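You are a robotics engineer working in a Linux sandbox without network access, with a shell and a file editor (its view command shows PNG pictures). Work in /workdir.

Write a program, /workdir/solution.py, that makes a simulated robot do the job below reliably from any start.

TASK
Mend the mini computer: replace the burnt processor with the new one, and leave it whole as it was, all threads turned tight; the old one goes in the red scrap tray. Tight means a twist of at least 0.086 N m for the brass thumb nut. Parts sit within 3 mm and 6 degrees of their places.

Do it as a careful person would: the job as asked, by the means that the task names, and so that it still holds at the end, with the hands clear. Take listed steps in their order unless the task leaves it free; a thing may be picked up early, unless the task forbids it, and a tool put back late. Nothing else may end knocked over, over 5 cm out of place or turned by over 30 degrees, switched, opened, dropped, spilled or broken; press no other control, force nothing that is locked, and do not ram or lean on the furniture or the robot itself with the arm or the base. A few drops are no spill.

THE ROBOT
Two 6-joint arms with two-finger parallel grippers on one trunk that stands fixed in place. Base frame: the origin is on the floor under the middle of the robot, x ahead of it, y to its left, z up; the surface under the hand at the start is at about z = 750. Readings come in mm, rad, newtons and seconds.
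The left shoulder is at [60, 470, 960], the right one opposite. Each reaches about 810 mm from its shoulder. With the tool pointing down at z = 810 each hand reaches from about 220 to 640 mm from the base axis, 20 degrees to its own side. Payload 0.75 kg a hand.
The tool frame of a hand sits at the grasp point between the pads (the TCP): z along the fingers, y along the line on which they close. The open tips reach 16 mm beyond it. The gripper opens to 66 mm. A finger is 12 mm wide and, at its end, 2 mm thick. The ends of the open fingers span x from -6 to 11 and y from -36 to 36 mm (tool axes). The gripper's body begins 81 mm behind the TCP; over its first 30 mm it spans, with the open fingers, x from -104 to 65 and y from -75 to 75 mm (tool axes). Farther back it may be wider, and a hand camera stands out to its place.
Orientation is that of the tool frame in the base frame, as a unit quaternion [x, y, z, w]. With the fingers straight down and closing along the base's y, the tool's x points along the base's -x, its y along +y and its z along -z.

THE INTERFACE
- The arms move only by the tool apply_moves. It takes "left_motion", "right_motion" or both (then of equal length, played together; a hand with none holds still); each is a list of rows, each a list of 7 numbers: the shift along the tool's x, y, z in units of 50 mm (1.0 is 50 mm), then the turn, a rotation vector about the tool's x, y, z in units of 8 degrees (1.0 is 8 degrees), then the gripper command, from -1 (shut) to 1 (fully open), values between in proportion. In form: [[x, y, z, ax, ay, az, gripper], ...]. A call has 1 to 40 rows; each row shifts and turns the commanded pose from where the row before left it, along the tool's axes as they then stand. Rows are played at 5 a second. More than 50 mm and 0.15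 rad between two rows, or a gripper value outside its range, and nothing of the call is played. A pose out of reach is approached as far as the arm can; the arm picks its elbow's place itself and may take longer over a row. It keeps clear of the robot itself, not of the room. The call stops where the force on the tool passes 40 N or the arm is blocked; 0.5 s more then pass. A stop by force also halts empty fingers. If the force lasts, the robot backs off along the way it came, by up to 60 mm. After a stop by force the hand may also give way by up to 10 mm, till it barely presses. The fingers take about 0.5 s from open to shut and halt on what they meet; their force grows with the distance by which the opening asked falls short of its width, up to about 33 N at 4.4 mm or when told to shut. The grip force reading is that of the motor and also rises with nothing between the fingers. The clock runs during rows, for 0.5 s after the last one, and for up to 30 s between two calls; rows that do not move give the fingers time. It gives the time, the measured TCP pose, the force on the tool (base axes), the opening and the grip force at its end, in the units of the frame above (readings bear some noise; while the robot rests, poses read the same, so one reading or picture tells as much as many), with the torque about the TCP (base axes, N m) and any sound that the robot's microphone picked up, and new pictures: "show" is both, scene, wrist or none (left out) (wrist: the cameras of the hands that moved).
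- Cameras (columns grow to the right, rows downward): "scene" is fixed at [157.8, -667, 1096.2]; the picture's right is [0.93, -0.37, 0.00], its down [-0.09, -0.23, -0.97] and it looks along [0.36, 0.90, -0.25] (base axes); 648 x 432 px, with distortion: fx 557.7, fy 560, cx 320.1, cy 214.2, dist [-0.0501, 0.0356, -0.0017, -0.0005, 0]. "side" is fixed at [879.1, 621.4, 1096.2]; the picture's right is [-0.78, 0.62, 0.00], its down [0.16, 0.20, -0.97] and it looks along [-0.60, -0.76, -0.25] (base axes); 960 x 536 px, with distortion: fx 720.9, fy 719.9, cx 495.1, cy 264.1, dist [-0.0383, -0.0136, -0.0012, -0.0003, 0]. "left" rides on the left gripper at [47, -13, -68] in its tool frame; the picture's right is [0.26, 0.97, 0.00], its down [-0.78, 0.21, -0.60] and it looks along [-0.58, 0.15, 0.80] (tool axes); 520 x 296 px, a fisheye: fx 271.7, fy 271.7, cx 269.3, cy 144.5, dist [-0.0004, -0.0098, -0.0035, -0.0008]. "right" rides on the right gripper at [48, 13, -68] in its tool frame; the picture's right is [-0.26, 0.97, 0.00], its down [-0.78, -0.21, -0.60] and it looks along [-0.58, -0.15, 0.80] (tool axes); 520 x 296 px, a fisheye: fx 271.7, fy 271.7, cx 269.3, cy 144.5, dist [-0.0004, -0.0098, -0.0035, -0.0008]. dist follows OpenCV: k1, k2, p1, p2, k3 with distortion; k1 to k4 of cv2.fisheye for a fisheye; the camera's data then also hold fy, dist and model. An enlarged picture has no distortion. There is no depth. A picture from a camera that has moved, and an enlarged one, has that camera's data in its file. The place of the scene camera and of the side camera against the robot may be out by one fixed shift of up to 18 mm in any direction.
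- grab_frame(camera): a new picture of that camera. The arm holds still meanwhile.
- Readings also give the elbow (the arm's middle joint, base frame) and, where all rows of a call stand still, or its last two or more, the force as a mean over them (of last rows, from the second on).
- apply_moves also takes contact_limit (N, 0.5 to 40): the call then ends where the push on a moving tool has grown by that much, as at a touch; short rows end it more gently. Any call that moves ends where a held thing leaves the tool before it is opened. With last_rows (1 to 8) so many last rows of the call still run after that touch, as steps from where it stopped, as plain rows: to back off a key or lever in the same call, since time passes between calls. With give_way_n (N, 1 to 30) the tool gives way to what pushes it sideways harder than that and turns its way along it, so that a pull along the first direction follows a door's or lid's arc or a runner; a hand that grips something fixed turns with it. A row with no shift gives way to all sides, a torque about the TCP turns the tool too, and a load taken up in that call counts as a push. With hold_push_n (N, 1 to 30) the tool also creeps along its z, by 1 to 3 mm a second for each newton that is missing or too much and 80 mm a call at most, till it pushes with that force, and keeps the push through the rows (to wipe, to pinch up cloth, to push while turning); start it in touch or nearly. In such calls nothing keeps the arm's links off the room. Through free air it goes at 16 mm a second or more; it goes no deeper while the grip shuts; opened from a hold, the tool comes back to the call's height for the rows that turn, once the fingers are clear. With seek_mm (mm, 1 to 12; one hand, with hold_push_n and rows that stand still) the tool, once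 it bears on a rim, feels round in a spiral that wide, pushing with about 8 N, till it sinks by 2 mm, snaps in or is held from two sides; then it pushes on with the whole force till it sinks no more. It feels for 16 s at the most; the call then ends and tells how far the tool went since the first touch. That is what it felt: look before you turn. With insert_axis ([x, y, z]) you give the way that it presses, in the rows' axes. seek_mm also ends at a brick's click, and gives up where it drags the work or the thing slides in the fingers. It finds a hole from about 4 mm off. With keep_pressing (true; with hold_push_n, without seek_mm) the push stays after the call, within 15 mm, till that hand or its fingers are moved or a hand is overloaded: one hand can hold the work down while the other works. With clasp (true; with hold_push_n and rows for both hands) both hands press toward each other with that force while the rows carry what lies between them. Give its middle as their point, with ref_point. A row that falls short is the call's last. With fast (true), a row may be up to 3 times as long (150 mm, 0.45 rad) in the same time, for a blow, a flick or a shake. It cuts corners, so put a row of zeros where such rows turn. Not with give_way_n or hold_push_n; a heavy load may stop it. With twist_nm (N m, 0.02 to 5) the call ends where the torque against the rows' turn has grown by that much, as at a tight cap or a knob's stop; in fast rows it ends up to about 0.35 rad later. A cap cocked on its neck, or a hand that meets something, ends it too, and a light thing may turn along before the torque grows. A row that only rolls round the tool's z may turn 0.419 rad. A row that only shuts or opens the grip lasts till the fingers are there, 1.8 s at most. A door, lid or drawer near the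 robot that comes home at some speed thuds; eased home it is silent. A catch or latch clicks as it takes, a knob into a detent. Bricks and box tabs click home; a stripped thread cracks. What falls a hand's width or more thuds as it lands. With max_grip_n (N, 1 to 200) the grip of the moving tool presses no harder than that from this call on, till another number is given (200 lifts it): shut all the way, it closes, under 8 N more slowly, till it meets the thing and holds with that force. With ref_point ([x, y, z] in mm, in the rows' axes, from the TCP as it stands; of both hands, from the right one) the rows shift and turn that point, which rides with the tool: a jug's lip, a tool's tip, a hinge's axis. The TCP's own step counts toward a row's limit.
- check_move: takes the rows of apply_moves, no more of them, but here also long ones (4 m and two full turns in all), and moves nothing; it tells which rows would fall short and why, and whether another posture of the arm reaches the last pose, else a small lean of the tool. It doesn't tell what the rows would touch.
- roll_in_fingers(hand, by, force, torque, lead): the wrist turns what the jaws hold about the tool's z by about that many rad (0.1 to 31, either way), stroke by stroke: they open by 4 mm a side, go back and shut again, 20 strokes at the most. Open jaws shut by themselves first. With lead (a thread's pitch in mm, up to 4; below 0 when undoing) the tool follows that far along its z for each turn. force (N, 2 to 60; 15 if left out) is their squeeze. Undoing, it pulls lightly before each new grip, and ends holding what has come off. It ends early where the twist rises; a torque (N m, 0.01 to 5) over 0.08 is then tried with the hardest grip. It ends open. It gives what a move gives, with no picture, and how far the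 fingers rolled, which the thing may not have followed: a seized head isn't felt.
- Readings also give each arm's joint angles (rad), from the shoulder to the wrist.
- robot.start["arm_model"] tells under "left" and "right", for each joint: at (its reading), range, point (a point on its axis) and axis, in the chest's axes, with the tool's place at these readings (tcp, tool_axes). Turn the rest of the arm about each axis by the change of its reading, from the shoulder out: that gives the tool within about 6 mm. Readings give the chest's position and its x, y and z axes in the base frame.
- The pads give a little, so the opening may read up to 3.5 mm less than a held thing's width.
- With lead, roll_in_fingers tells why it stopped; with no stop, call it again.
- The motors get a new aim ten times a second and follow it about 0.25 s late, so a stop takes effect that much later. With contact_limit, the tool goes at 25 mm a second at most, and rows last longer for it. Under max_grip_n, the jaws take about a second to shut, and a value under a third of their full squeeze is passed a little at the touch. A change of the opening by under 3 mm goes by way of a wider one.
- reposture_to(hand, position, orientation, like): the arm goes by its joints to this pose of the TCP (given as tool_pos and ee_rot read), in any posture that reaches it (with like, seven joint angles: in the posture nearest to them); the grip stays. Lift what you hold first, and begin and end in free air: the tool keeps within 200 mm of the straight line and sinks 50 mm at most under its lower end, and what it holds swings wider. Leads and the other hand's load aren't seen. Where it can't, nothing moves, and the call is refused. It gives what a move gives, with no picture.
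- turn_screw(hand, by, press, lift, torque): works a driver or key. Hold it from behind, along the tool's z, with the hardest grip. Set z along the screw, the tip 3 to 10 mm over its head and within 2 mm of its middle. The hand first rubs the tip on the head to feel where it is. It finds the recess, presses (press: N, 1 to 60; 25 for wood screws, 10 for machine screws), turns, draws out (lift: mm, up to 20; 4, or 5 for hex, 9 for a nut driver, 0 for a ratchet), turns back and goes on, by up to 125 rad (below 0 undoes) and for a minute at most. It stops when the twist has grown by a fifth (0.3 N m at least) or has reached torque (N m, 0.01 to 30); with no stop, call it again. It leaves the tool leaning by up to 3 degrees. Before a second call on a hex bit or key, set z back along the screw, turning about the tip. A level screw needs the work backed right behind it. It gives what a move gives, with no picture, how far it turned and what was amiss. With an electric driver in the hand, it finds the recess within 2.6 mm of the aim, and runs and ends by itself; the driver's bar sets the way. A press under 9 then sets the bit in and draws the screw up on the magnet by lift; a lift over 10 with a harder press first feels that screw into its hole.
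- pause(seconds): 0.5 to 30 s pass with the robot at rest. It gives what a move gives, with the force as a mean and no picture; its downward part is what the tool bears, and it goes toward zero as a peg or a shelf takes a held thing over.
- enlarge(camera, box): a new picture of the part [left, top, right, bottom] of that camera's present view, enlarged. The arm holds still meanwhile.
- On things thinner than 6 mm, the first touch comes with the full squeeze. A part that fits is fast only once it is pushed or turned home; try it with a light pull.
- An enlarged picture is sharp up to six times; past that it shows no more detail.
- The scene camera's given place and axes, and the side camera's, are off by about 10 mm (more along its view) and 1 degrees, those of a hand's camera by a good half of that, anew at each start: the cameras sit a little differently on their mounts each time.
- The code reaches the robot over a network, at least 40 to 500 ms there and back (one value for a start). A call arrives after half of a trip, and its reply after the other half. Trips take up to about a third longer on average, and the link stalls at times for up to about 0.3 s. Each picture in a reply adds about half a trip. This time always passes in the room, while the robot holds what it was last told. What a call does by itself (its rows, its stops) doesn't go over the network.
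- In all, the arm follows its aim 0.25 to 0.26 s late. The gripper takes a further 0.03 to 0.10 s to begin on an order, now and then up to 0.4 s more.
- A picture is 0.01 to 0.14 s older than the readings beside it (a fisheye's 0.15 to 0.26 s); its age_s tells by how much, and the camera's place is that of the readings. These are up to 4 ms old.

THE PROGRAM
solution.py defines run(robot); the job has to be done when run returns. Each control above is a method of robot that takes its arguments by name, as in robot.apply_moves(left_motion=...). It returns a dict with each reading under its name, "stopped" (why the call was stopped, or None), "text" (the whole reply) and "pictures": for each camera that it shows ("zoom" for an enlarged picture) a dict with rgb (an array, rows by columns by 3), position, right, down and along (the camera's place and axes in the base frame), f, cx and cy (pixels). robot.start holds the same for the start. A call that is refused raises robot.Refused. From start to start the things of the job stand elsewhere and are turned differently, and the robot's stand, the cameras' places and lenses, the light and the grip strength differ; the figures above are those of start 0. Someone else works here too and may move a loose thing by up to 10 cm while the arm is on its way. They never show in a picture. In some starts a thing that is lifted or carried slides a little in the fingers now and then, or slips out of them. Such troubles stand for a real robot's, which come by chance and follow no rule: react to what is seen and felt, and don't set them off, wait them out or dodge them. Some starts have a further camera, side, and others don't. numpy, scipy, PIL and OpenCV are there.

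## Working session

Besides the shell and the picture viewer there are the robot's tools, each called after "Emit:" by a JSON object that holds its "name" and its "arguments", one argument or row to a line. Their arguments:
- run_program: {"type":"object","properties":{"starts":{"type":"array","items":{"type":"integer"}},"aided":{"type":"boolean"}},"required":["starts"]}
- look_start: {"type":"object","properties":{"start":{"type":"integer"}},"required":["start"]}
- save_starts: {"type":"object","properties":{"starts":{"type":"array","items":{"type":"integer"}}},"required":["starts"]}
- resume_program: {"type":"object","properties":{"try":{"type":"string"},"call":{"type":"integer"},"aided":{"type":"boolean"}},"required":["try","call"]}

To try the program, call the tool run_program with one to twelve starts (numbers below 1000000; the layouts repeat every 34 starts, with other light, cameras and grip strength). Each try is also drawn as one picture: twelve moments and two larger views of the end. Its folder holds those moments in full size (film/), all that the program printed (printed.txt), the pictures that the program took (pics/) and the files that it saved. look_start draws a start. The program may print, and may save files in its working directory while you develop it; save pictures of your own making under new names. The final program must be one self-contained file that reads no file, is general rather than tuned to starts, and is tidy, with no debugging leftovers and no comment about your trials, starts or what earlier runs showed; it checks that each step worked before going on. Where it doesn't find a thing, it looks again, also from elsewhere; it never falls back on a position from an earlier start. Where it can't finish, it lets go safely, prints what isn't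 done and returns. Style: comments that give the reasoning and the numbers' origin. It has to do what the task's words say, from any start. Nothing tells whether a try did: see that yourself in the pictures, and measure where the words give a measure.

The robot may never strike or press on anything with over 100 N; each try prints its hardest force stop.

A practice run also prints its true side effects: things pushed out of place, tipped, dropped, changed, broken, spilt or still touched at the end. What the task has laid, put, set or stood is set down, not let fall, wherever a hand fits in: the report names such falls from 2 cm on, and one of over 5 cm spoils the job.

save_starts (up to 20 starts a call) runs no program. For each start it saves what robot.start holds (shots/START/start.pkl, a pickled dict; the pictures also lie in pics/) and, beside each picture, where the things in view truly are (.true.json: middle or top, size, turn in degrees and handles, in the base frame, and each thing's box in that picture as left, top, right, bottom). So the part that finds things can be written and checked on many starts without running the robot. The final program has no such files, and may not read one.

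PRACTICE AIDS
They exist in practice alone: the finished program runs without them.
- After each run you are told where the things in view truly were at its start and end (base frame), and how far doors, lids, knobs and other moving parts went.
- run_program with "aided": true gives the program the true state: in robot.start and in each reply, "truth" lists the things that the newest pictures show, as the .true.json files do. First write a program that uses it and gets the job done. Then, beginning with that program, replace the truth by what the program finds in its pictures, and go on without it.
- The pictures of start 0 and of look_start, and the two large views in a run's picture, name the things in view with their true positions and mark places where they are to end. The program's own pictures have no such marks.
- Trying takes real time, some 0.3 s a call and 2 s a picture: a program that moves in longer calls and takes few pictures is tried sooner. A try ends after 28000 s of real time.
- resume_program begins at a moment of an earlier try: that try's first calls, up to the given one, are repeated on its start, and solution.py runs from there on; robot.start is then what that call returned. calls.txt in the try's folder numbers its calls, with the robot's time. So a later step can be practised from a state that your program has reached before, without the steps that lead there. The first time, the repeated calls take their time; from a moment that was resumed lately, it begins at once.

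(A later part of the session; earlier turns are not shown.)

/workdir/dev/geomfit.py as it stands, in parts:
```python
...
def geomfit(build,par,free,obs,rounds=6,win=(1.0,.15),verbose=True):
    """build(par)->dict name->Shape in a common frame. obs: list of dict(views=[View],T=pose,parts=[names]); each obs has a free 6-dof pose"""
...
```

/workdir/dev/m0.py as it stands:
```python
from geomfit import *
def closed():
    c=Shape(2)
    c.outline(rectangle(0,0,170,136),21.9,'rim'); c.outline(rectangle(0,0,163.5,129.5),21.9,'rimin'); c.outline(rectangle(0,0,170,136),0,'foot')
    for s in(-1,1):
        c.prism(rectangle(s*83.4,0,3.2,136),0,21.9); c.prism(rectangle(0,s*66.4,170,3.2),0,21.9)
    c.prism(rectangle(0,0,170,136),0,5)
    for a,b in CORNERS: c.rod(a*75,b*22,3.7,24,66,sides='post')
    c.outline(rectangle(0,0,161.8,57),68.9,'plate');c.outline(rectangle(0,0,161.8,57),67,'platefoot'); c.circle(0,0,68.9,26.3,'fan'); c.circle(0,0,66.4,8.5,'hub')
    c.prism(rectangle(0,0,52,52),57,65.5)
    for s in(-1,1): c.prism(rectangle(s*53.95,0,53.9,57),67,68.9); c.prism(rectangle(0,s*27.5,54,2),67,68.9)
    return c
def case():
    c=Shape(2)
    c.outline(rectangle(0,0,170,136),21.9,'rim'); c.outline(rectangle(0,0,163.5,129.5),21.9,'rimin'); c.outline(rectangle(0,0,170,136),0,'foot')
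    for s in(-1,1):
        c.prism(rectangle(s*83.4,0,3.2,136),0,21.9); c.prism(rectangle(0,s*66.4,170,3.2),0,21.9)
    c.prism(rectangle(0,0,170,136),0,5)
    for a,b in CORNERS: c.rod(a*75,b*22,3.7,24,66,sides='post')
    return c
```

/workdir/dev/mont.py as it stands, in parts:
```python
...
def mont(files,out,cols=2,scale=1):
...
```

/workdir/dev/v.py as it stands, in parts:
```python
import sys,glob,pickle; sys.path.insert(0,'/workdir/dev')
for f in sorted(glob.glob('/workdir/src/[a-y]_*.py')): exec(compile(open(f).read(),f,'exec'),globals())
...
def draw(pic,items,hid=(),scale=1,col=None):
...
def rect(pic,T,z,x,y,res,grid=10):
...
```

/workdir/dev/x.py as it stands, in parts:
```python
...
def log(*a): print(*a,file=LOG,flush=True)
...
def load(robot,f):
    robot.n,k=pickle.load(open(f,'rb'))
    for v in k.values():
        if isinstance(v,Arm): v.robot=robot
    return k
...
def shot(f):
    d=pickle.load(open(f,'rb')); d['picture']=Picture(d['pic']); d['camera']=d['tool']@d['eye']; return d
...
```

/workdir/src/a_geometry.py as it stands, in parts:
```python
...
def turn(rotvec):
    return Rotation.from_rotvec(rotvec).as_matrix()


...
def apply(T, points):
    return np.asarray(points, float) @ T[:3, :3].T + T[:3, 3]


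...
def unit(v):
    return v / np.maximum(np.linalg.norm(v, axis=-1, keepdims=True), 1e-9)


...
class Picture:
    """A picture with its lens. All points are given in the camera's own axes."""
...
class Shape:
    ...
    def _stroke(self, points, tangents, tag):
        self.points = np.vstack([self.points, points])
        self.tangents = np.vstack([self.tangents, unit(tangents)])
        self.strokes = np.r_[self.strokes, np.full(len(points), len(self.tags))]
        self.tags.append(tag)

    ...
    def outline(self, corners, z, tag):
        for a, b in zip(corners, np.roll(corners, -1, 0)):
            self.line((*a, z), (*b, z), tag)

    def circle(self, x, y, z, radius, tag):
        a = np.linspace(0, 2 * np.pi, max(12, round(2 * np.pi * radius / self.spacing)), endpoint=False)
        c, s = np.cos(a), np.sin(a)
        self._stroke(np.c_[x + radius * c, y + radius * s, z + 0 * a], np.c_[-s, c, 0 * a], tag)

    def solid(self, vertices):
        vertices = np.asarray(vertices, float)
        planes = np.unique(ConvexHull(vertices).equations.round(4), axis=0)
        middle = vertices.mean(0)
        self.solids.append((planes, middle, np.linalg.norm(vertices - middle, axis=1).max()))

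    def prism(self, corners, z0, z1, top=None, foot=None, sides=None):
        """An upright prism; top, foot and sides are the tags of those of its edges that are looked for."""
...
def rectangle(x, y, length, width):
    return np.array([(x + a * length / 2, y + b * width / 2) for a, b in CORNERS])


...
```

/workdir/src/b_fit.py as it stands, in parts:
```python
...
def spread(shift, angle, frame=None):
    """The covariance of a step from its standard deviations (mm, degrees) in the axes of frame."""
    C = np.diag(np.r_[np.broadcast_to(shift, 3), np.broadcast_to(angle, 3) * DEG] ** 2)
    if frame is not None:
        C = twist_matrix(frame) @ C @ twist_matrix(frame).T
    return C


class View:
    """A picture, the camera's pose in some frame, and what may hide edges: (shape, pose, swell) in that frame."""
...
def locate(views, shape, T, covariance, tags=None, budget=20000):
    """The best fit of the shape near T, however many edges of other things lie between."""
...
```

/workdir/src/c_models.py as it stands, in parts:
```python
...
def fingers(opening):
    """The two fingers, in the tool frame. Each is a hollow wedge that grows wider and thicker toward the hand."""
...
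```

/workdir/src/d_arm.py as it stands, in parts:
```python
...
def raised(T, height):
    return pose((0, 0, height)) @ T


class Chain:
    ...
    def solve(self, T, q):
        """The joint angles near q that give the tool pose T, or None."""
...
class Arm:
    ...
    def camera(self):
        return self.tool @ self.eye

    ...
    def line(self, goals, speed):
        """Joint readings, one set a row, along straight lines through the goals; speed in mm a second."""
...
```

View /tmp/m.png

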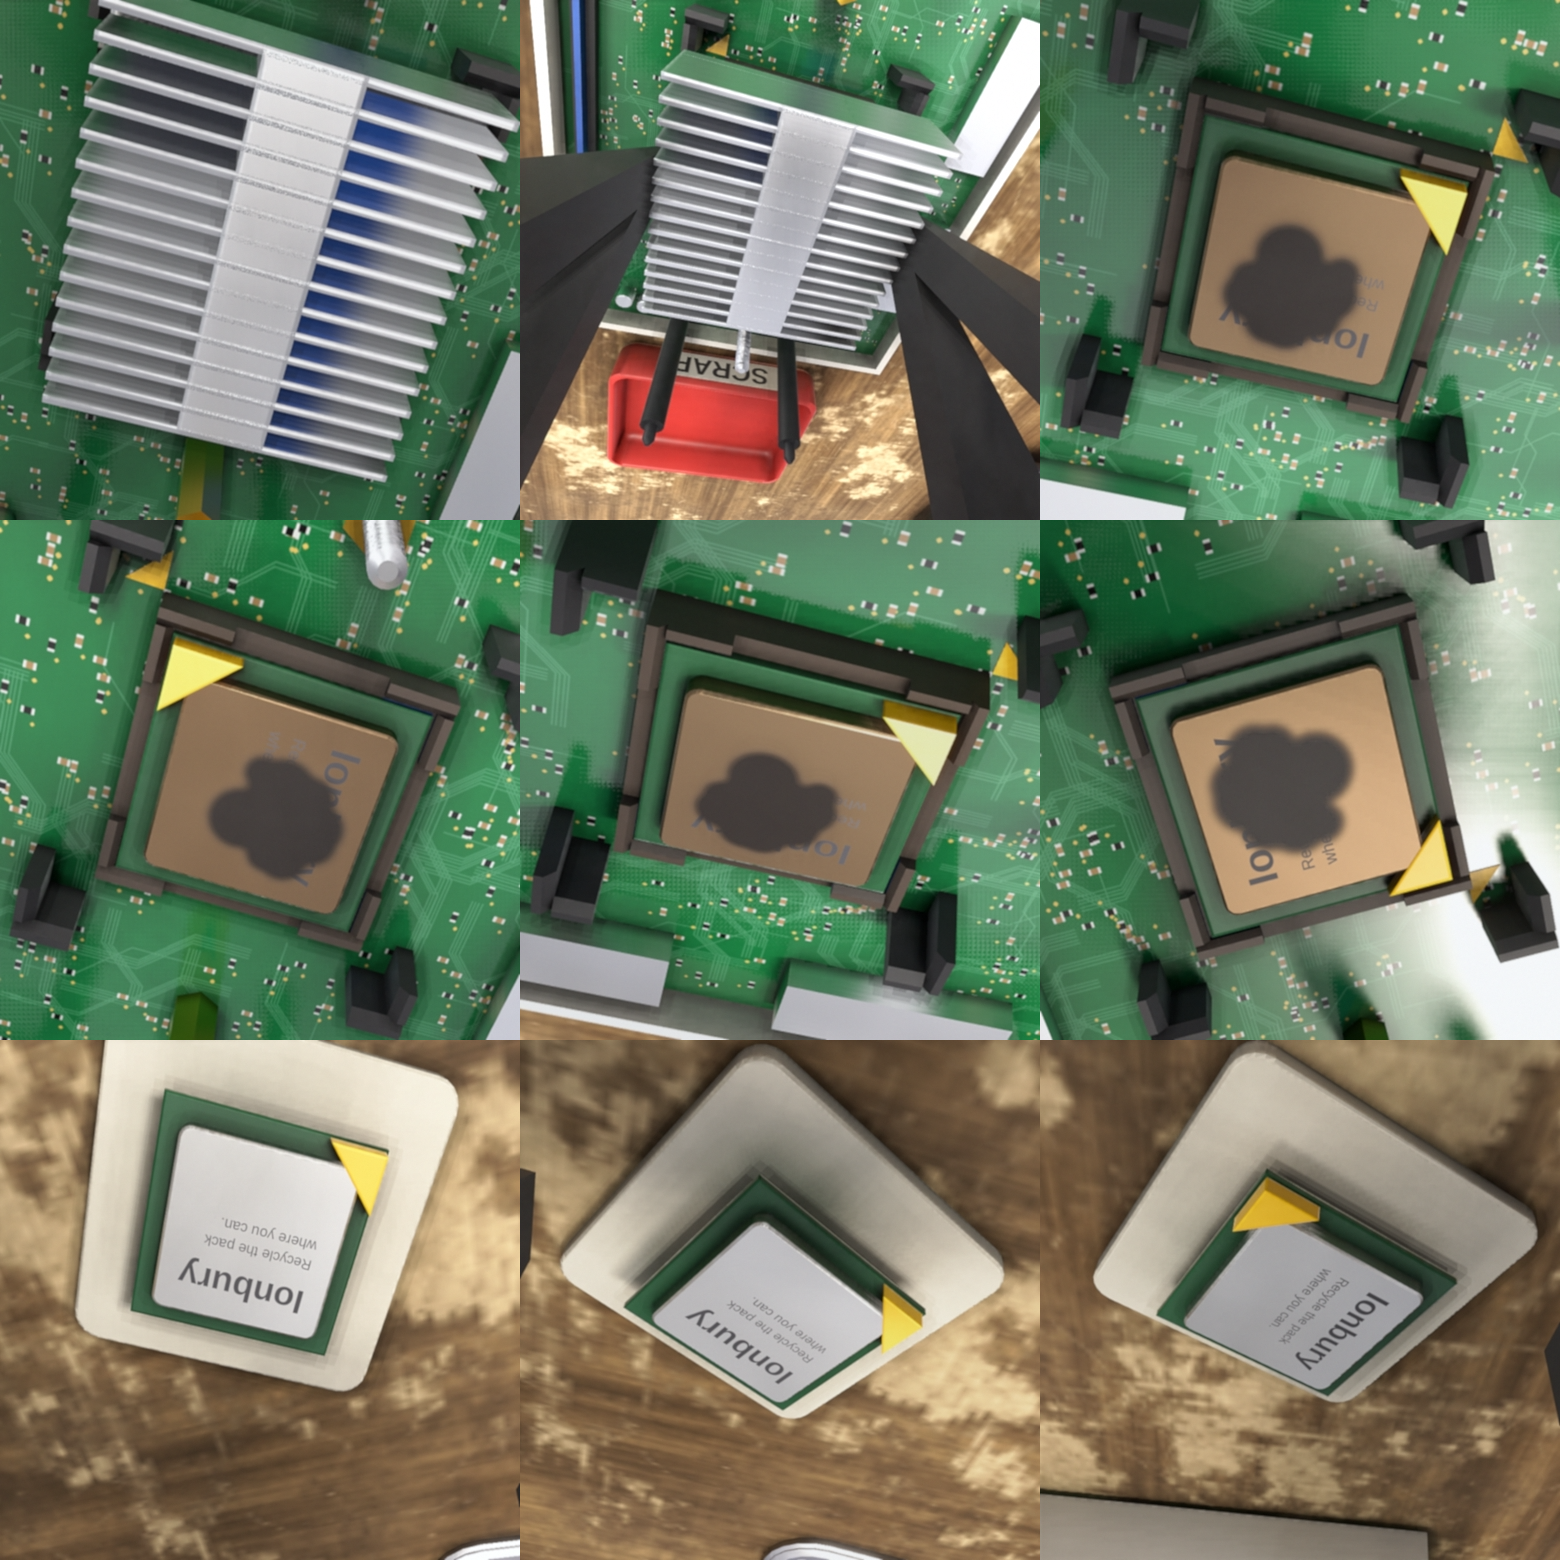

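```bash
cd /workdir
cat > /tmp/g2.py <<'E'
import sys; sys.path.insert(0,'/workdir/dev')
from x import *
from m0 import case
R='/workdir/runs/015_start13/'
C=pickle.load(open(R+'state_260.pkl','rb'))[1]['C']
obs=[]
for f in sorted(glob.glob(R+'*_socket.pkl')):
    n=shot(f); s=shot(R+'%03d_z.pkl'%(int(f.split('/')[-1][:3])-1))
    h=[(fingers(s['gap']),s['tool'],1.)]; vs=[View(s['picture'],s['camera'],h),View(n['picture'],s['camera'],h)]
    obs.append(dict(views=vs,T=locate(vs[:1],case(),C,spread(2,1)).T))
pickle.dump(obs,open('/tmp/obs_socket.pkl','wb'))
ims=[]
for i,z in((0,22.5),(1,22.5),(2,22.5),(3,22.5)):
    o=obs[i]; v=o['views'][1]; im=rect(v.picture,inv(v.camera)@o['T'],z,(-40,40),(-40,40),.1,0); ims.append((255*(im/255.)**.6).astype(np.uint8))
    for g in range(-40,40,5):
        c=(g+40)*10; cv2.line(ims[-1],(c,0),(c,8),(255,255,0)); cv2.putText(ims[-1],str(g),(c-8,20),0,.35,(255,255,0)); cv2.line(ims[-1],(0,800-c),(8,800-c),(255,255,0)); cv2.putText(ims[-1],str(g),(10,803-c),0,.35,(255,255,0))
    print(apply(inv(o['T']),v.camera[:3,3]))
mont(ims,'/tmp/m.png',2)
E
python /tmp/g2.py
```

```text
[ 14.32 -77.25 180.33]
[-74.94 -15.19 180.21]
[  12.7  -119.45  135.72]
[ 53.16  -3.1  188.06]
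```

View /tmp/m.png

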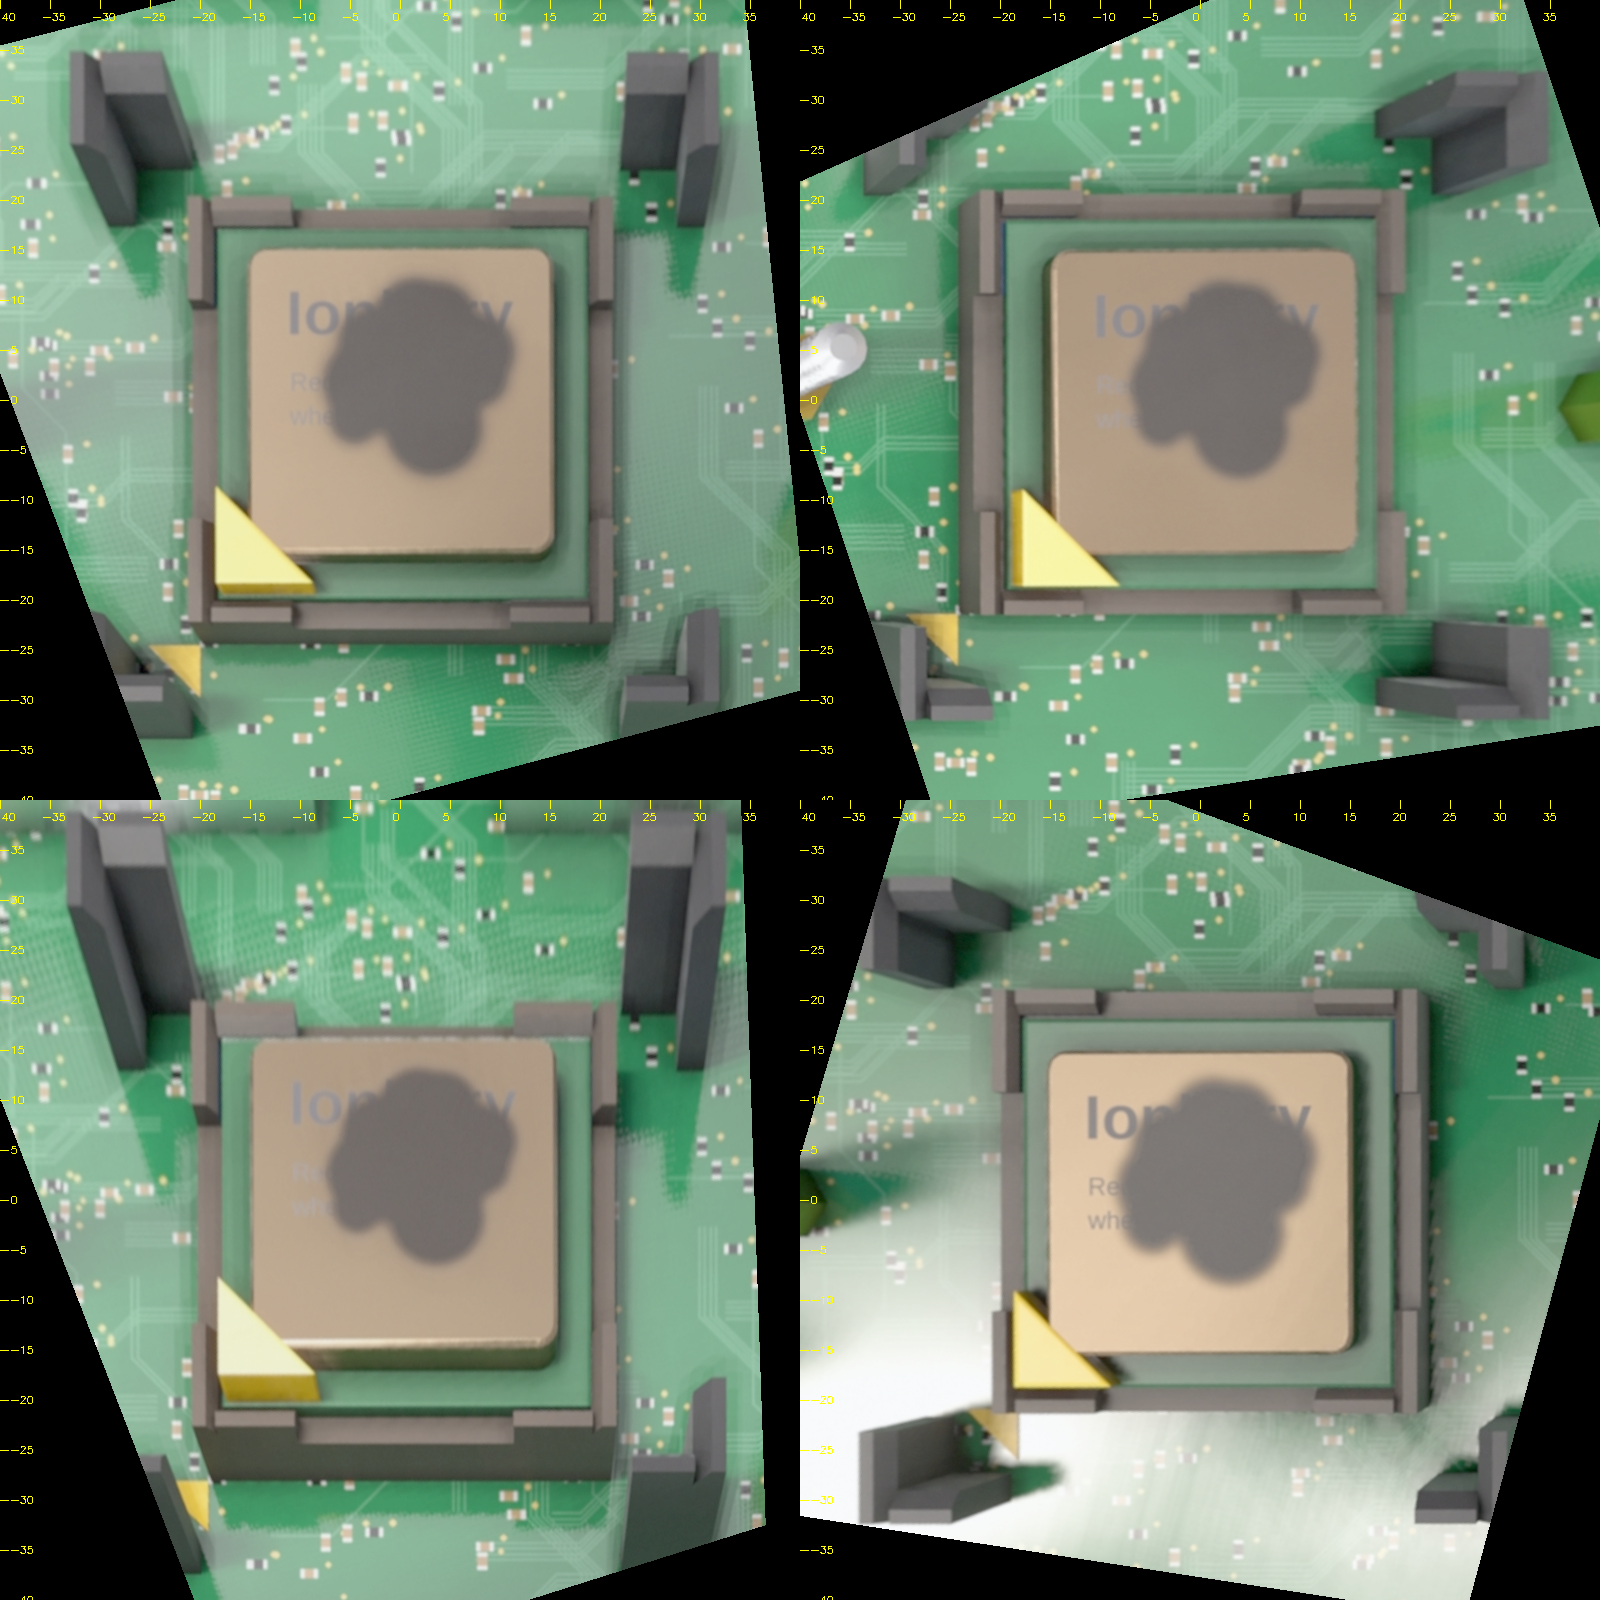

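```bash
cd /workdir && cat > /tmp/g3.py <<'E'
import sys; sys.path.insert(0,'/workdir/dev')
from x import *
obs=pickle.load(open('/tmp/obs_stack.pkl','rb'))
E={i:apply(inv(obs[i]['T']),obs[i]['views'][0].camera[:3,3]) for i in (0,2,4)}
def tri(d):
    A=np.zeros((3,3));b=np.zeros(3)
    for i,p in d.items():
        u=unit(np.r_[p,8]-E[i]); M=np.eye(3)-np.outer(u,u); A+=M; b+=M@E[i]
    return np.linalg.solve(A,b)+[0,0,2]
for n,d in dict(p1a={2:(-46,49.5),4:(-50,52.5),0:(-49.5,57.5)},p1b={2:(-3,49.5),4:(-7,52.5),0:(-6.5,57.5)},p2a={2:(18,49.5),4:(14.3,52.5),0:(14,57.5)},p2b={2:(61,49.5),4:(57.5,52.5),0:(57,57.5)},p2c={2:(61,64.7),4:(57.5,67.7)},
  c1={2:(-66,39),0:(-69.6,46.7)},c2={2:(81,39),4:(77.6,41.8)},c3={2:(-69,-40),0:(-72.5,-31.7)},c4={2:(-68,-48.5),0:(-71.7,-40)},c5={2:(84,-40),4:(81,-38)},c6={2:(83,-48.3),4:(80,-46.5)},ram={2:(45,-64),0:(41.5,-54.4)},ram2={0:(-32,-54.4),2:(-28.3,-64)}).items(): print(n,tri(d))
# same board in other starts?
ims=[]
D=pickle.load(open('/tmp/kin.pkl','rb'))
from m0 import closed
for st in (33,4,13):
    L=[e for e in pickle.load(open(f'/workdir/runs/008_start{st}/log.pkl','rb')) if e['tag'].startswith('kin')]
    C,data=D[st]
    for k in (9,12):
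        r,told,Tco,sc,cov=data[k]; e=[e for e in L if e['r']['time_s']==r['time_s']][0]
        ims.append(rect(Picture(e['pic']),Tco,18,(-90,90),(-70,70),.35))
mont(ims,'/tmp/m.png',3)
E
python /tmp/g3.py
```

```text
p1a [-49.98  47.97  21.51]
p1b [-9.68 47.94 21.57]
p2a [ 9.87 47.89 21.71]
p2b [50.34 47.95 21.53]
p2c [50.2  62.11 21.48]
c1 [-68.99  38.01  21.48]
c2 [68.71 37.97 21.7 ]
c3 [-71.77 -36.14  21.43]
c4 [-70.94 -44.05  21.67]
c5 [ 72.31 -36.25  21.04]
c6 [ 71.63 -44.19  20.77]
ram [ 35.1  -58.15  22.35]
ram2 [-33.84 -58.05  22.59]
```

View /tmp/m.png

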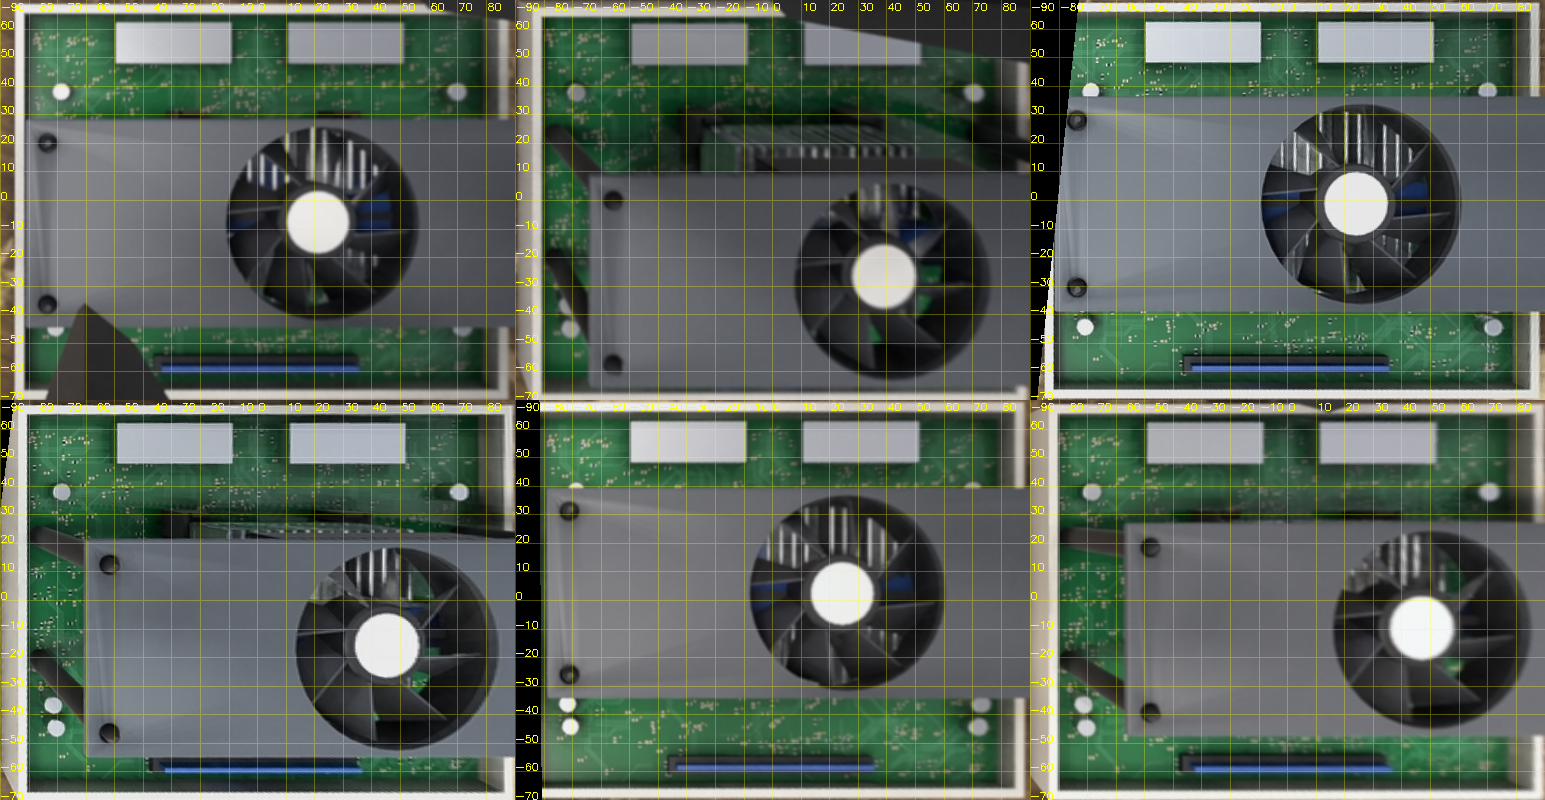

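```bash
cd /workdir && cat > /tmp/g4.py <<'E'
import sys; sys.path.insert(0,'/workdir/dev')
from x import *
def fixed(n):
    class S(Shape):
        def line(s,a,b,tag,k=None):
            a,b=np.array(a,float),np.array(b,float); m=n(np.linalg.norm(b-a)); s._stroke(a+np.outer((np.arange(m)+.5)/m,b-a),np.tile(b-a,(m,1)),tag)
    return S
def build(p):
    c=Shape(1.37)
    c.outline(rectangle(0,0,170,136),24,'rim'); c.outline(rectangle(0,0,170-2*p['wall'],136-2*p['wall']),24,'rimin'); c.outline(rectangle(0,0,170,136),p['foot'],'foot')
    for s in(-1,1):
        c.prism(rectangle(s*83.45,0,3.1,136),3,23.95); c.prism(rectangle(0,s*66.45,170,3.1),3,23.95)
        c.prism(rectangle(s*p['px'],p['py'],p['pl'],p['pw']),14,p['pz'],top='port')
        for x,y in((p['c1x'],p['c1y']),(p['c2x'],p['c2y']),(p['c3x'],p['c3y'])): c.rod(s*x,y,p['cr'],14,p['cz'],top='cap')
        c.rod(s*p['nx'],0,3.4,14,46.5)
    c.prism(rectangle(0,0,169,135),3,13)
    c.prism(rectangle(0,p['ry'],p['rl'],p['rw']),14,p['rz'],top='ram')
    for a,b in CORNERS:
        c.rod(a*p['ox'],b*p['oy'],p['or'],18,p['oz'],sides='post',top='posttop'); c.rod(a*p['ox'],b*p['oy'],p['pinr'],69.2,73.2,sides='pin')
    s=Shape(1.37); h=p['sk']/2
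    s.prism(rectangle(0,0,2*h,2*h),25,p['sz']-.05)
    for k in range(-7,8):
        for e in(-1,1):
            for sd in(-1,1): s.line((k*p['fp']+e*p['ft']/2,sd*8,p['sz']),(k*p['fp']+e*p['ft']/2,sd*27,p['sz']),'fin')
            s.line((k*p['fp']-.5,e*h,p['sz']),(k*p['fp']+.5,e*h,p['sz']),'finend')
    b=Shape(1.37); b.prism(rectangle(0,0,p['bl'],p['bw']),p['bz0'],p['bz'],top='bar',foot='barfoot')
    n=Shape(1.0)
    for sd in(-1,1): n.rod(sd*p['nx'],0,p['nr'],p['nz0'],p['nz'],top='nut',foot='nutfoot',sides='nutside'); n.circle(sd*p['nx'],0,p['nz'],p['hr'],'nuthole')
    k=Shape(1.0)
    k.prism(rectangle(0,0,2*p['so'],2*p['so']),p['board'],p['ledge'],foot='sockfoot')
    for q in range(4):
        R=turn((0,0,q*np.pi/2))
        def ln(a,b,t): k.line(R@a,R@b,t)
        ln((-10,p['so'],p['ledge']),(10,p['so'],p['ledge']),'ledge')
        for e in(-1,1):
            ln((e*11,p['so'],p['wz']),(e*18.7,p['so'],p['wz']),'sockwall'); ln((e*p['we'],19.5,p['wz']-.7),(e*p['we'],p['so'],p['wz']),'wallend')
            k.solid([R@v for x in(11,19) for v in((e*x,19.1,21),(e*x,p['so'],21),(e*x,19.1,p['wz']-1.3),(e*x,p['so'],p['wz']))])
            k.solid([R@v for x in(p['g0'],p['g1']) for v in((e*x,p['gi'],15),(e*x,p['go'],15),(e*x,p['gi'],p['gc']),(e*x,p['go'],p['gz']),(e*x,p['go']-.8,p['gz']))])
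            ln((e*p['g0'],p['go'],p['gz']),(e*p['g1'],p['go'],p['gz']),'guide'); ln((e*p['g0'],p['gi'],p['gc']),(e*p['g1'],p['gi'],p['gc']),'gch')
            ln((e*p['g0'],p['gi'],16),(e*p['g0'],p['gi'],p['gc']),'gv');ln((e*p['g0'],p['go'],16),(e*p['g0'],p['go'],p['gz']),'gv')
    ch=Shape(1.0); ch.prism(rectangle(0,0,p['cs'],p['cs']),21,p['csz'],top='substrate'); 
    ch.prism(rectangle(0,0,p['ls']-.5,p['ls']-.5),22,p['lz']-.05)
    for q in range(4): R=turn((0,0,q*np.pi/2)); ch.line(R@(-12.5,p['ls']/2,p['lz']),R@(12.5,p['ls']/2,p['lz']),'lid')
    ch.prism(np.array([(-p['ta'],-p['ta']),(-p['tb'],-p['ta']),(-p['ta'],-p['tb'])]),22.5,p['tz'],top='mark')
    return dict(case=c,sink=s,bar=b,nuts=n,socket=k,chip=ch)
par=dict(wall=3.2,foot=2,px=30,py=55,pl=40.3,pw=14.2,pz=21.5,c1x=68.8,c1y=38,c2x=72,c2y=-36.2,c3x=71.2,c3y=-44.1,cr=3,cz=21.5,nx=46,ry=-58.1,rl=69,rw=2,rz=22.4,ox=75,oy=22,oz=69,pinr=1.7,sk=56,sz=47,fp=3.9,ft=1.2,bl=108,bw=12,bz0=47,bz=53,nr=8.7,nz0=56,nz=65,hr=2.1,
  so=21.3,board=15.2,ledge=21,wz=24.5,we=10.7,g0=22,g1=28,gi=28.6,go=31,gc=28,gz=32,cs=37.5,csz=22.3,ls=30.4,lz=25,ta=18.4,tb=8.5,tz=25)
par['or']=3.7
obs=[dict(o,parts=['case','sink','bar','nuts']) for o in pickle.load(open('/tmp/obs_stack.pkl','rb'))]+[dict(o,parts=['case','socket','chip']) for o in pickle.load(open('/tmp/obs_socket.pkl','rb'))]
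for o in obs: o['T']=raised(o['T'],-2.1)
geomfit(build,par,list(par),obs,8,(.7,.12))
ims=[]
B=build(par)
for i,k in((2,0),(3,1),(7,1),(9,1)):
    o=obs[i]; v=o['views'][k]; T=inv(v.camera)@o['T']; ims.append(draw(v.picture,[(B[n],T) for n in o['parts']],[(a,inv(v.camera)@b) for a,b,_ in v.hiders],1.5))
mont(ims,'/tmp/m.png',2)
E
time python /tmp/g4.py
```

```text
Traceback (most recent call last):
  File "/tmp/g4.py", line 51, in <module>
    geomfit(build,par,list(par),obs,8,(.7,.12))
    ^^^^^^^
NameError: name 'geomfit' is not defined

real	0m0.854s
user	0m0.654s
sys	0m0.310s
```

View /tmp/m.png

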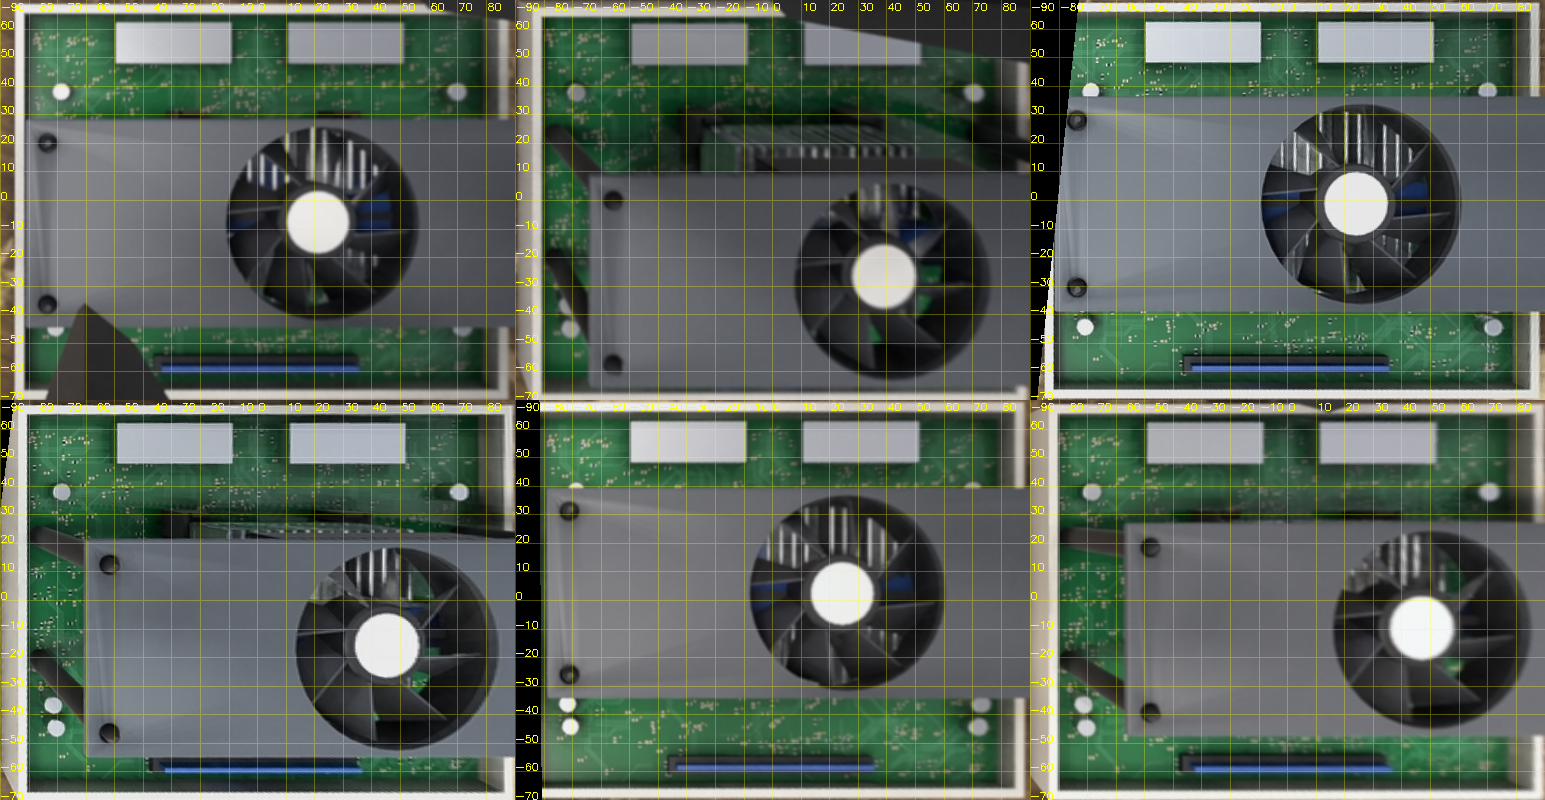

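```bash
cd /workdir; ls; wc -l src/*.py dev/*.py; ls runs | tail -20
```

```text
dev
pics
runs
shots
solution.py
src
start0
  253 src/a_geometry.py
  167 src/b_fit.py
   29 src/c_models.py
  199 src/d_arm.py
   43 dev/geomfit.py
   78 dev/lib.py
   20 dev/m0.py
   14 dev/mont.py
   18 dev/plot.py
   15 dev/reach.py
   29 dev/top.py
   29 dev/v.py
   67 dev/x.py
  961 total
003_start0
004_start0
005_start0
006_start0
007_start0
008_start13
008_start33
008_start4
009_start13
010_start13
011_start13
012_start13
013_start13
014_start13
015_start13
```

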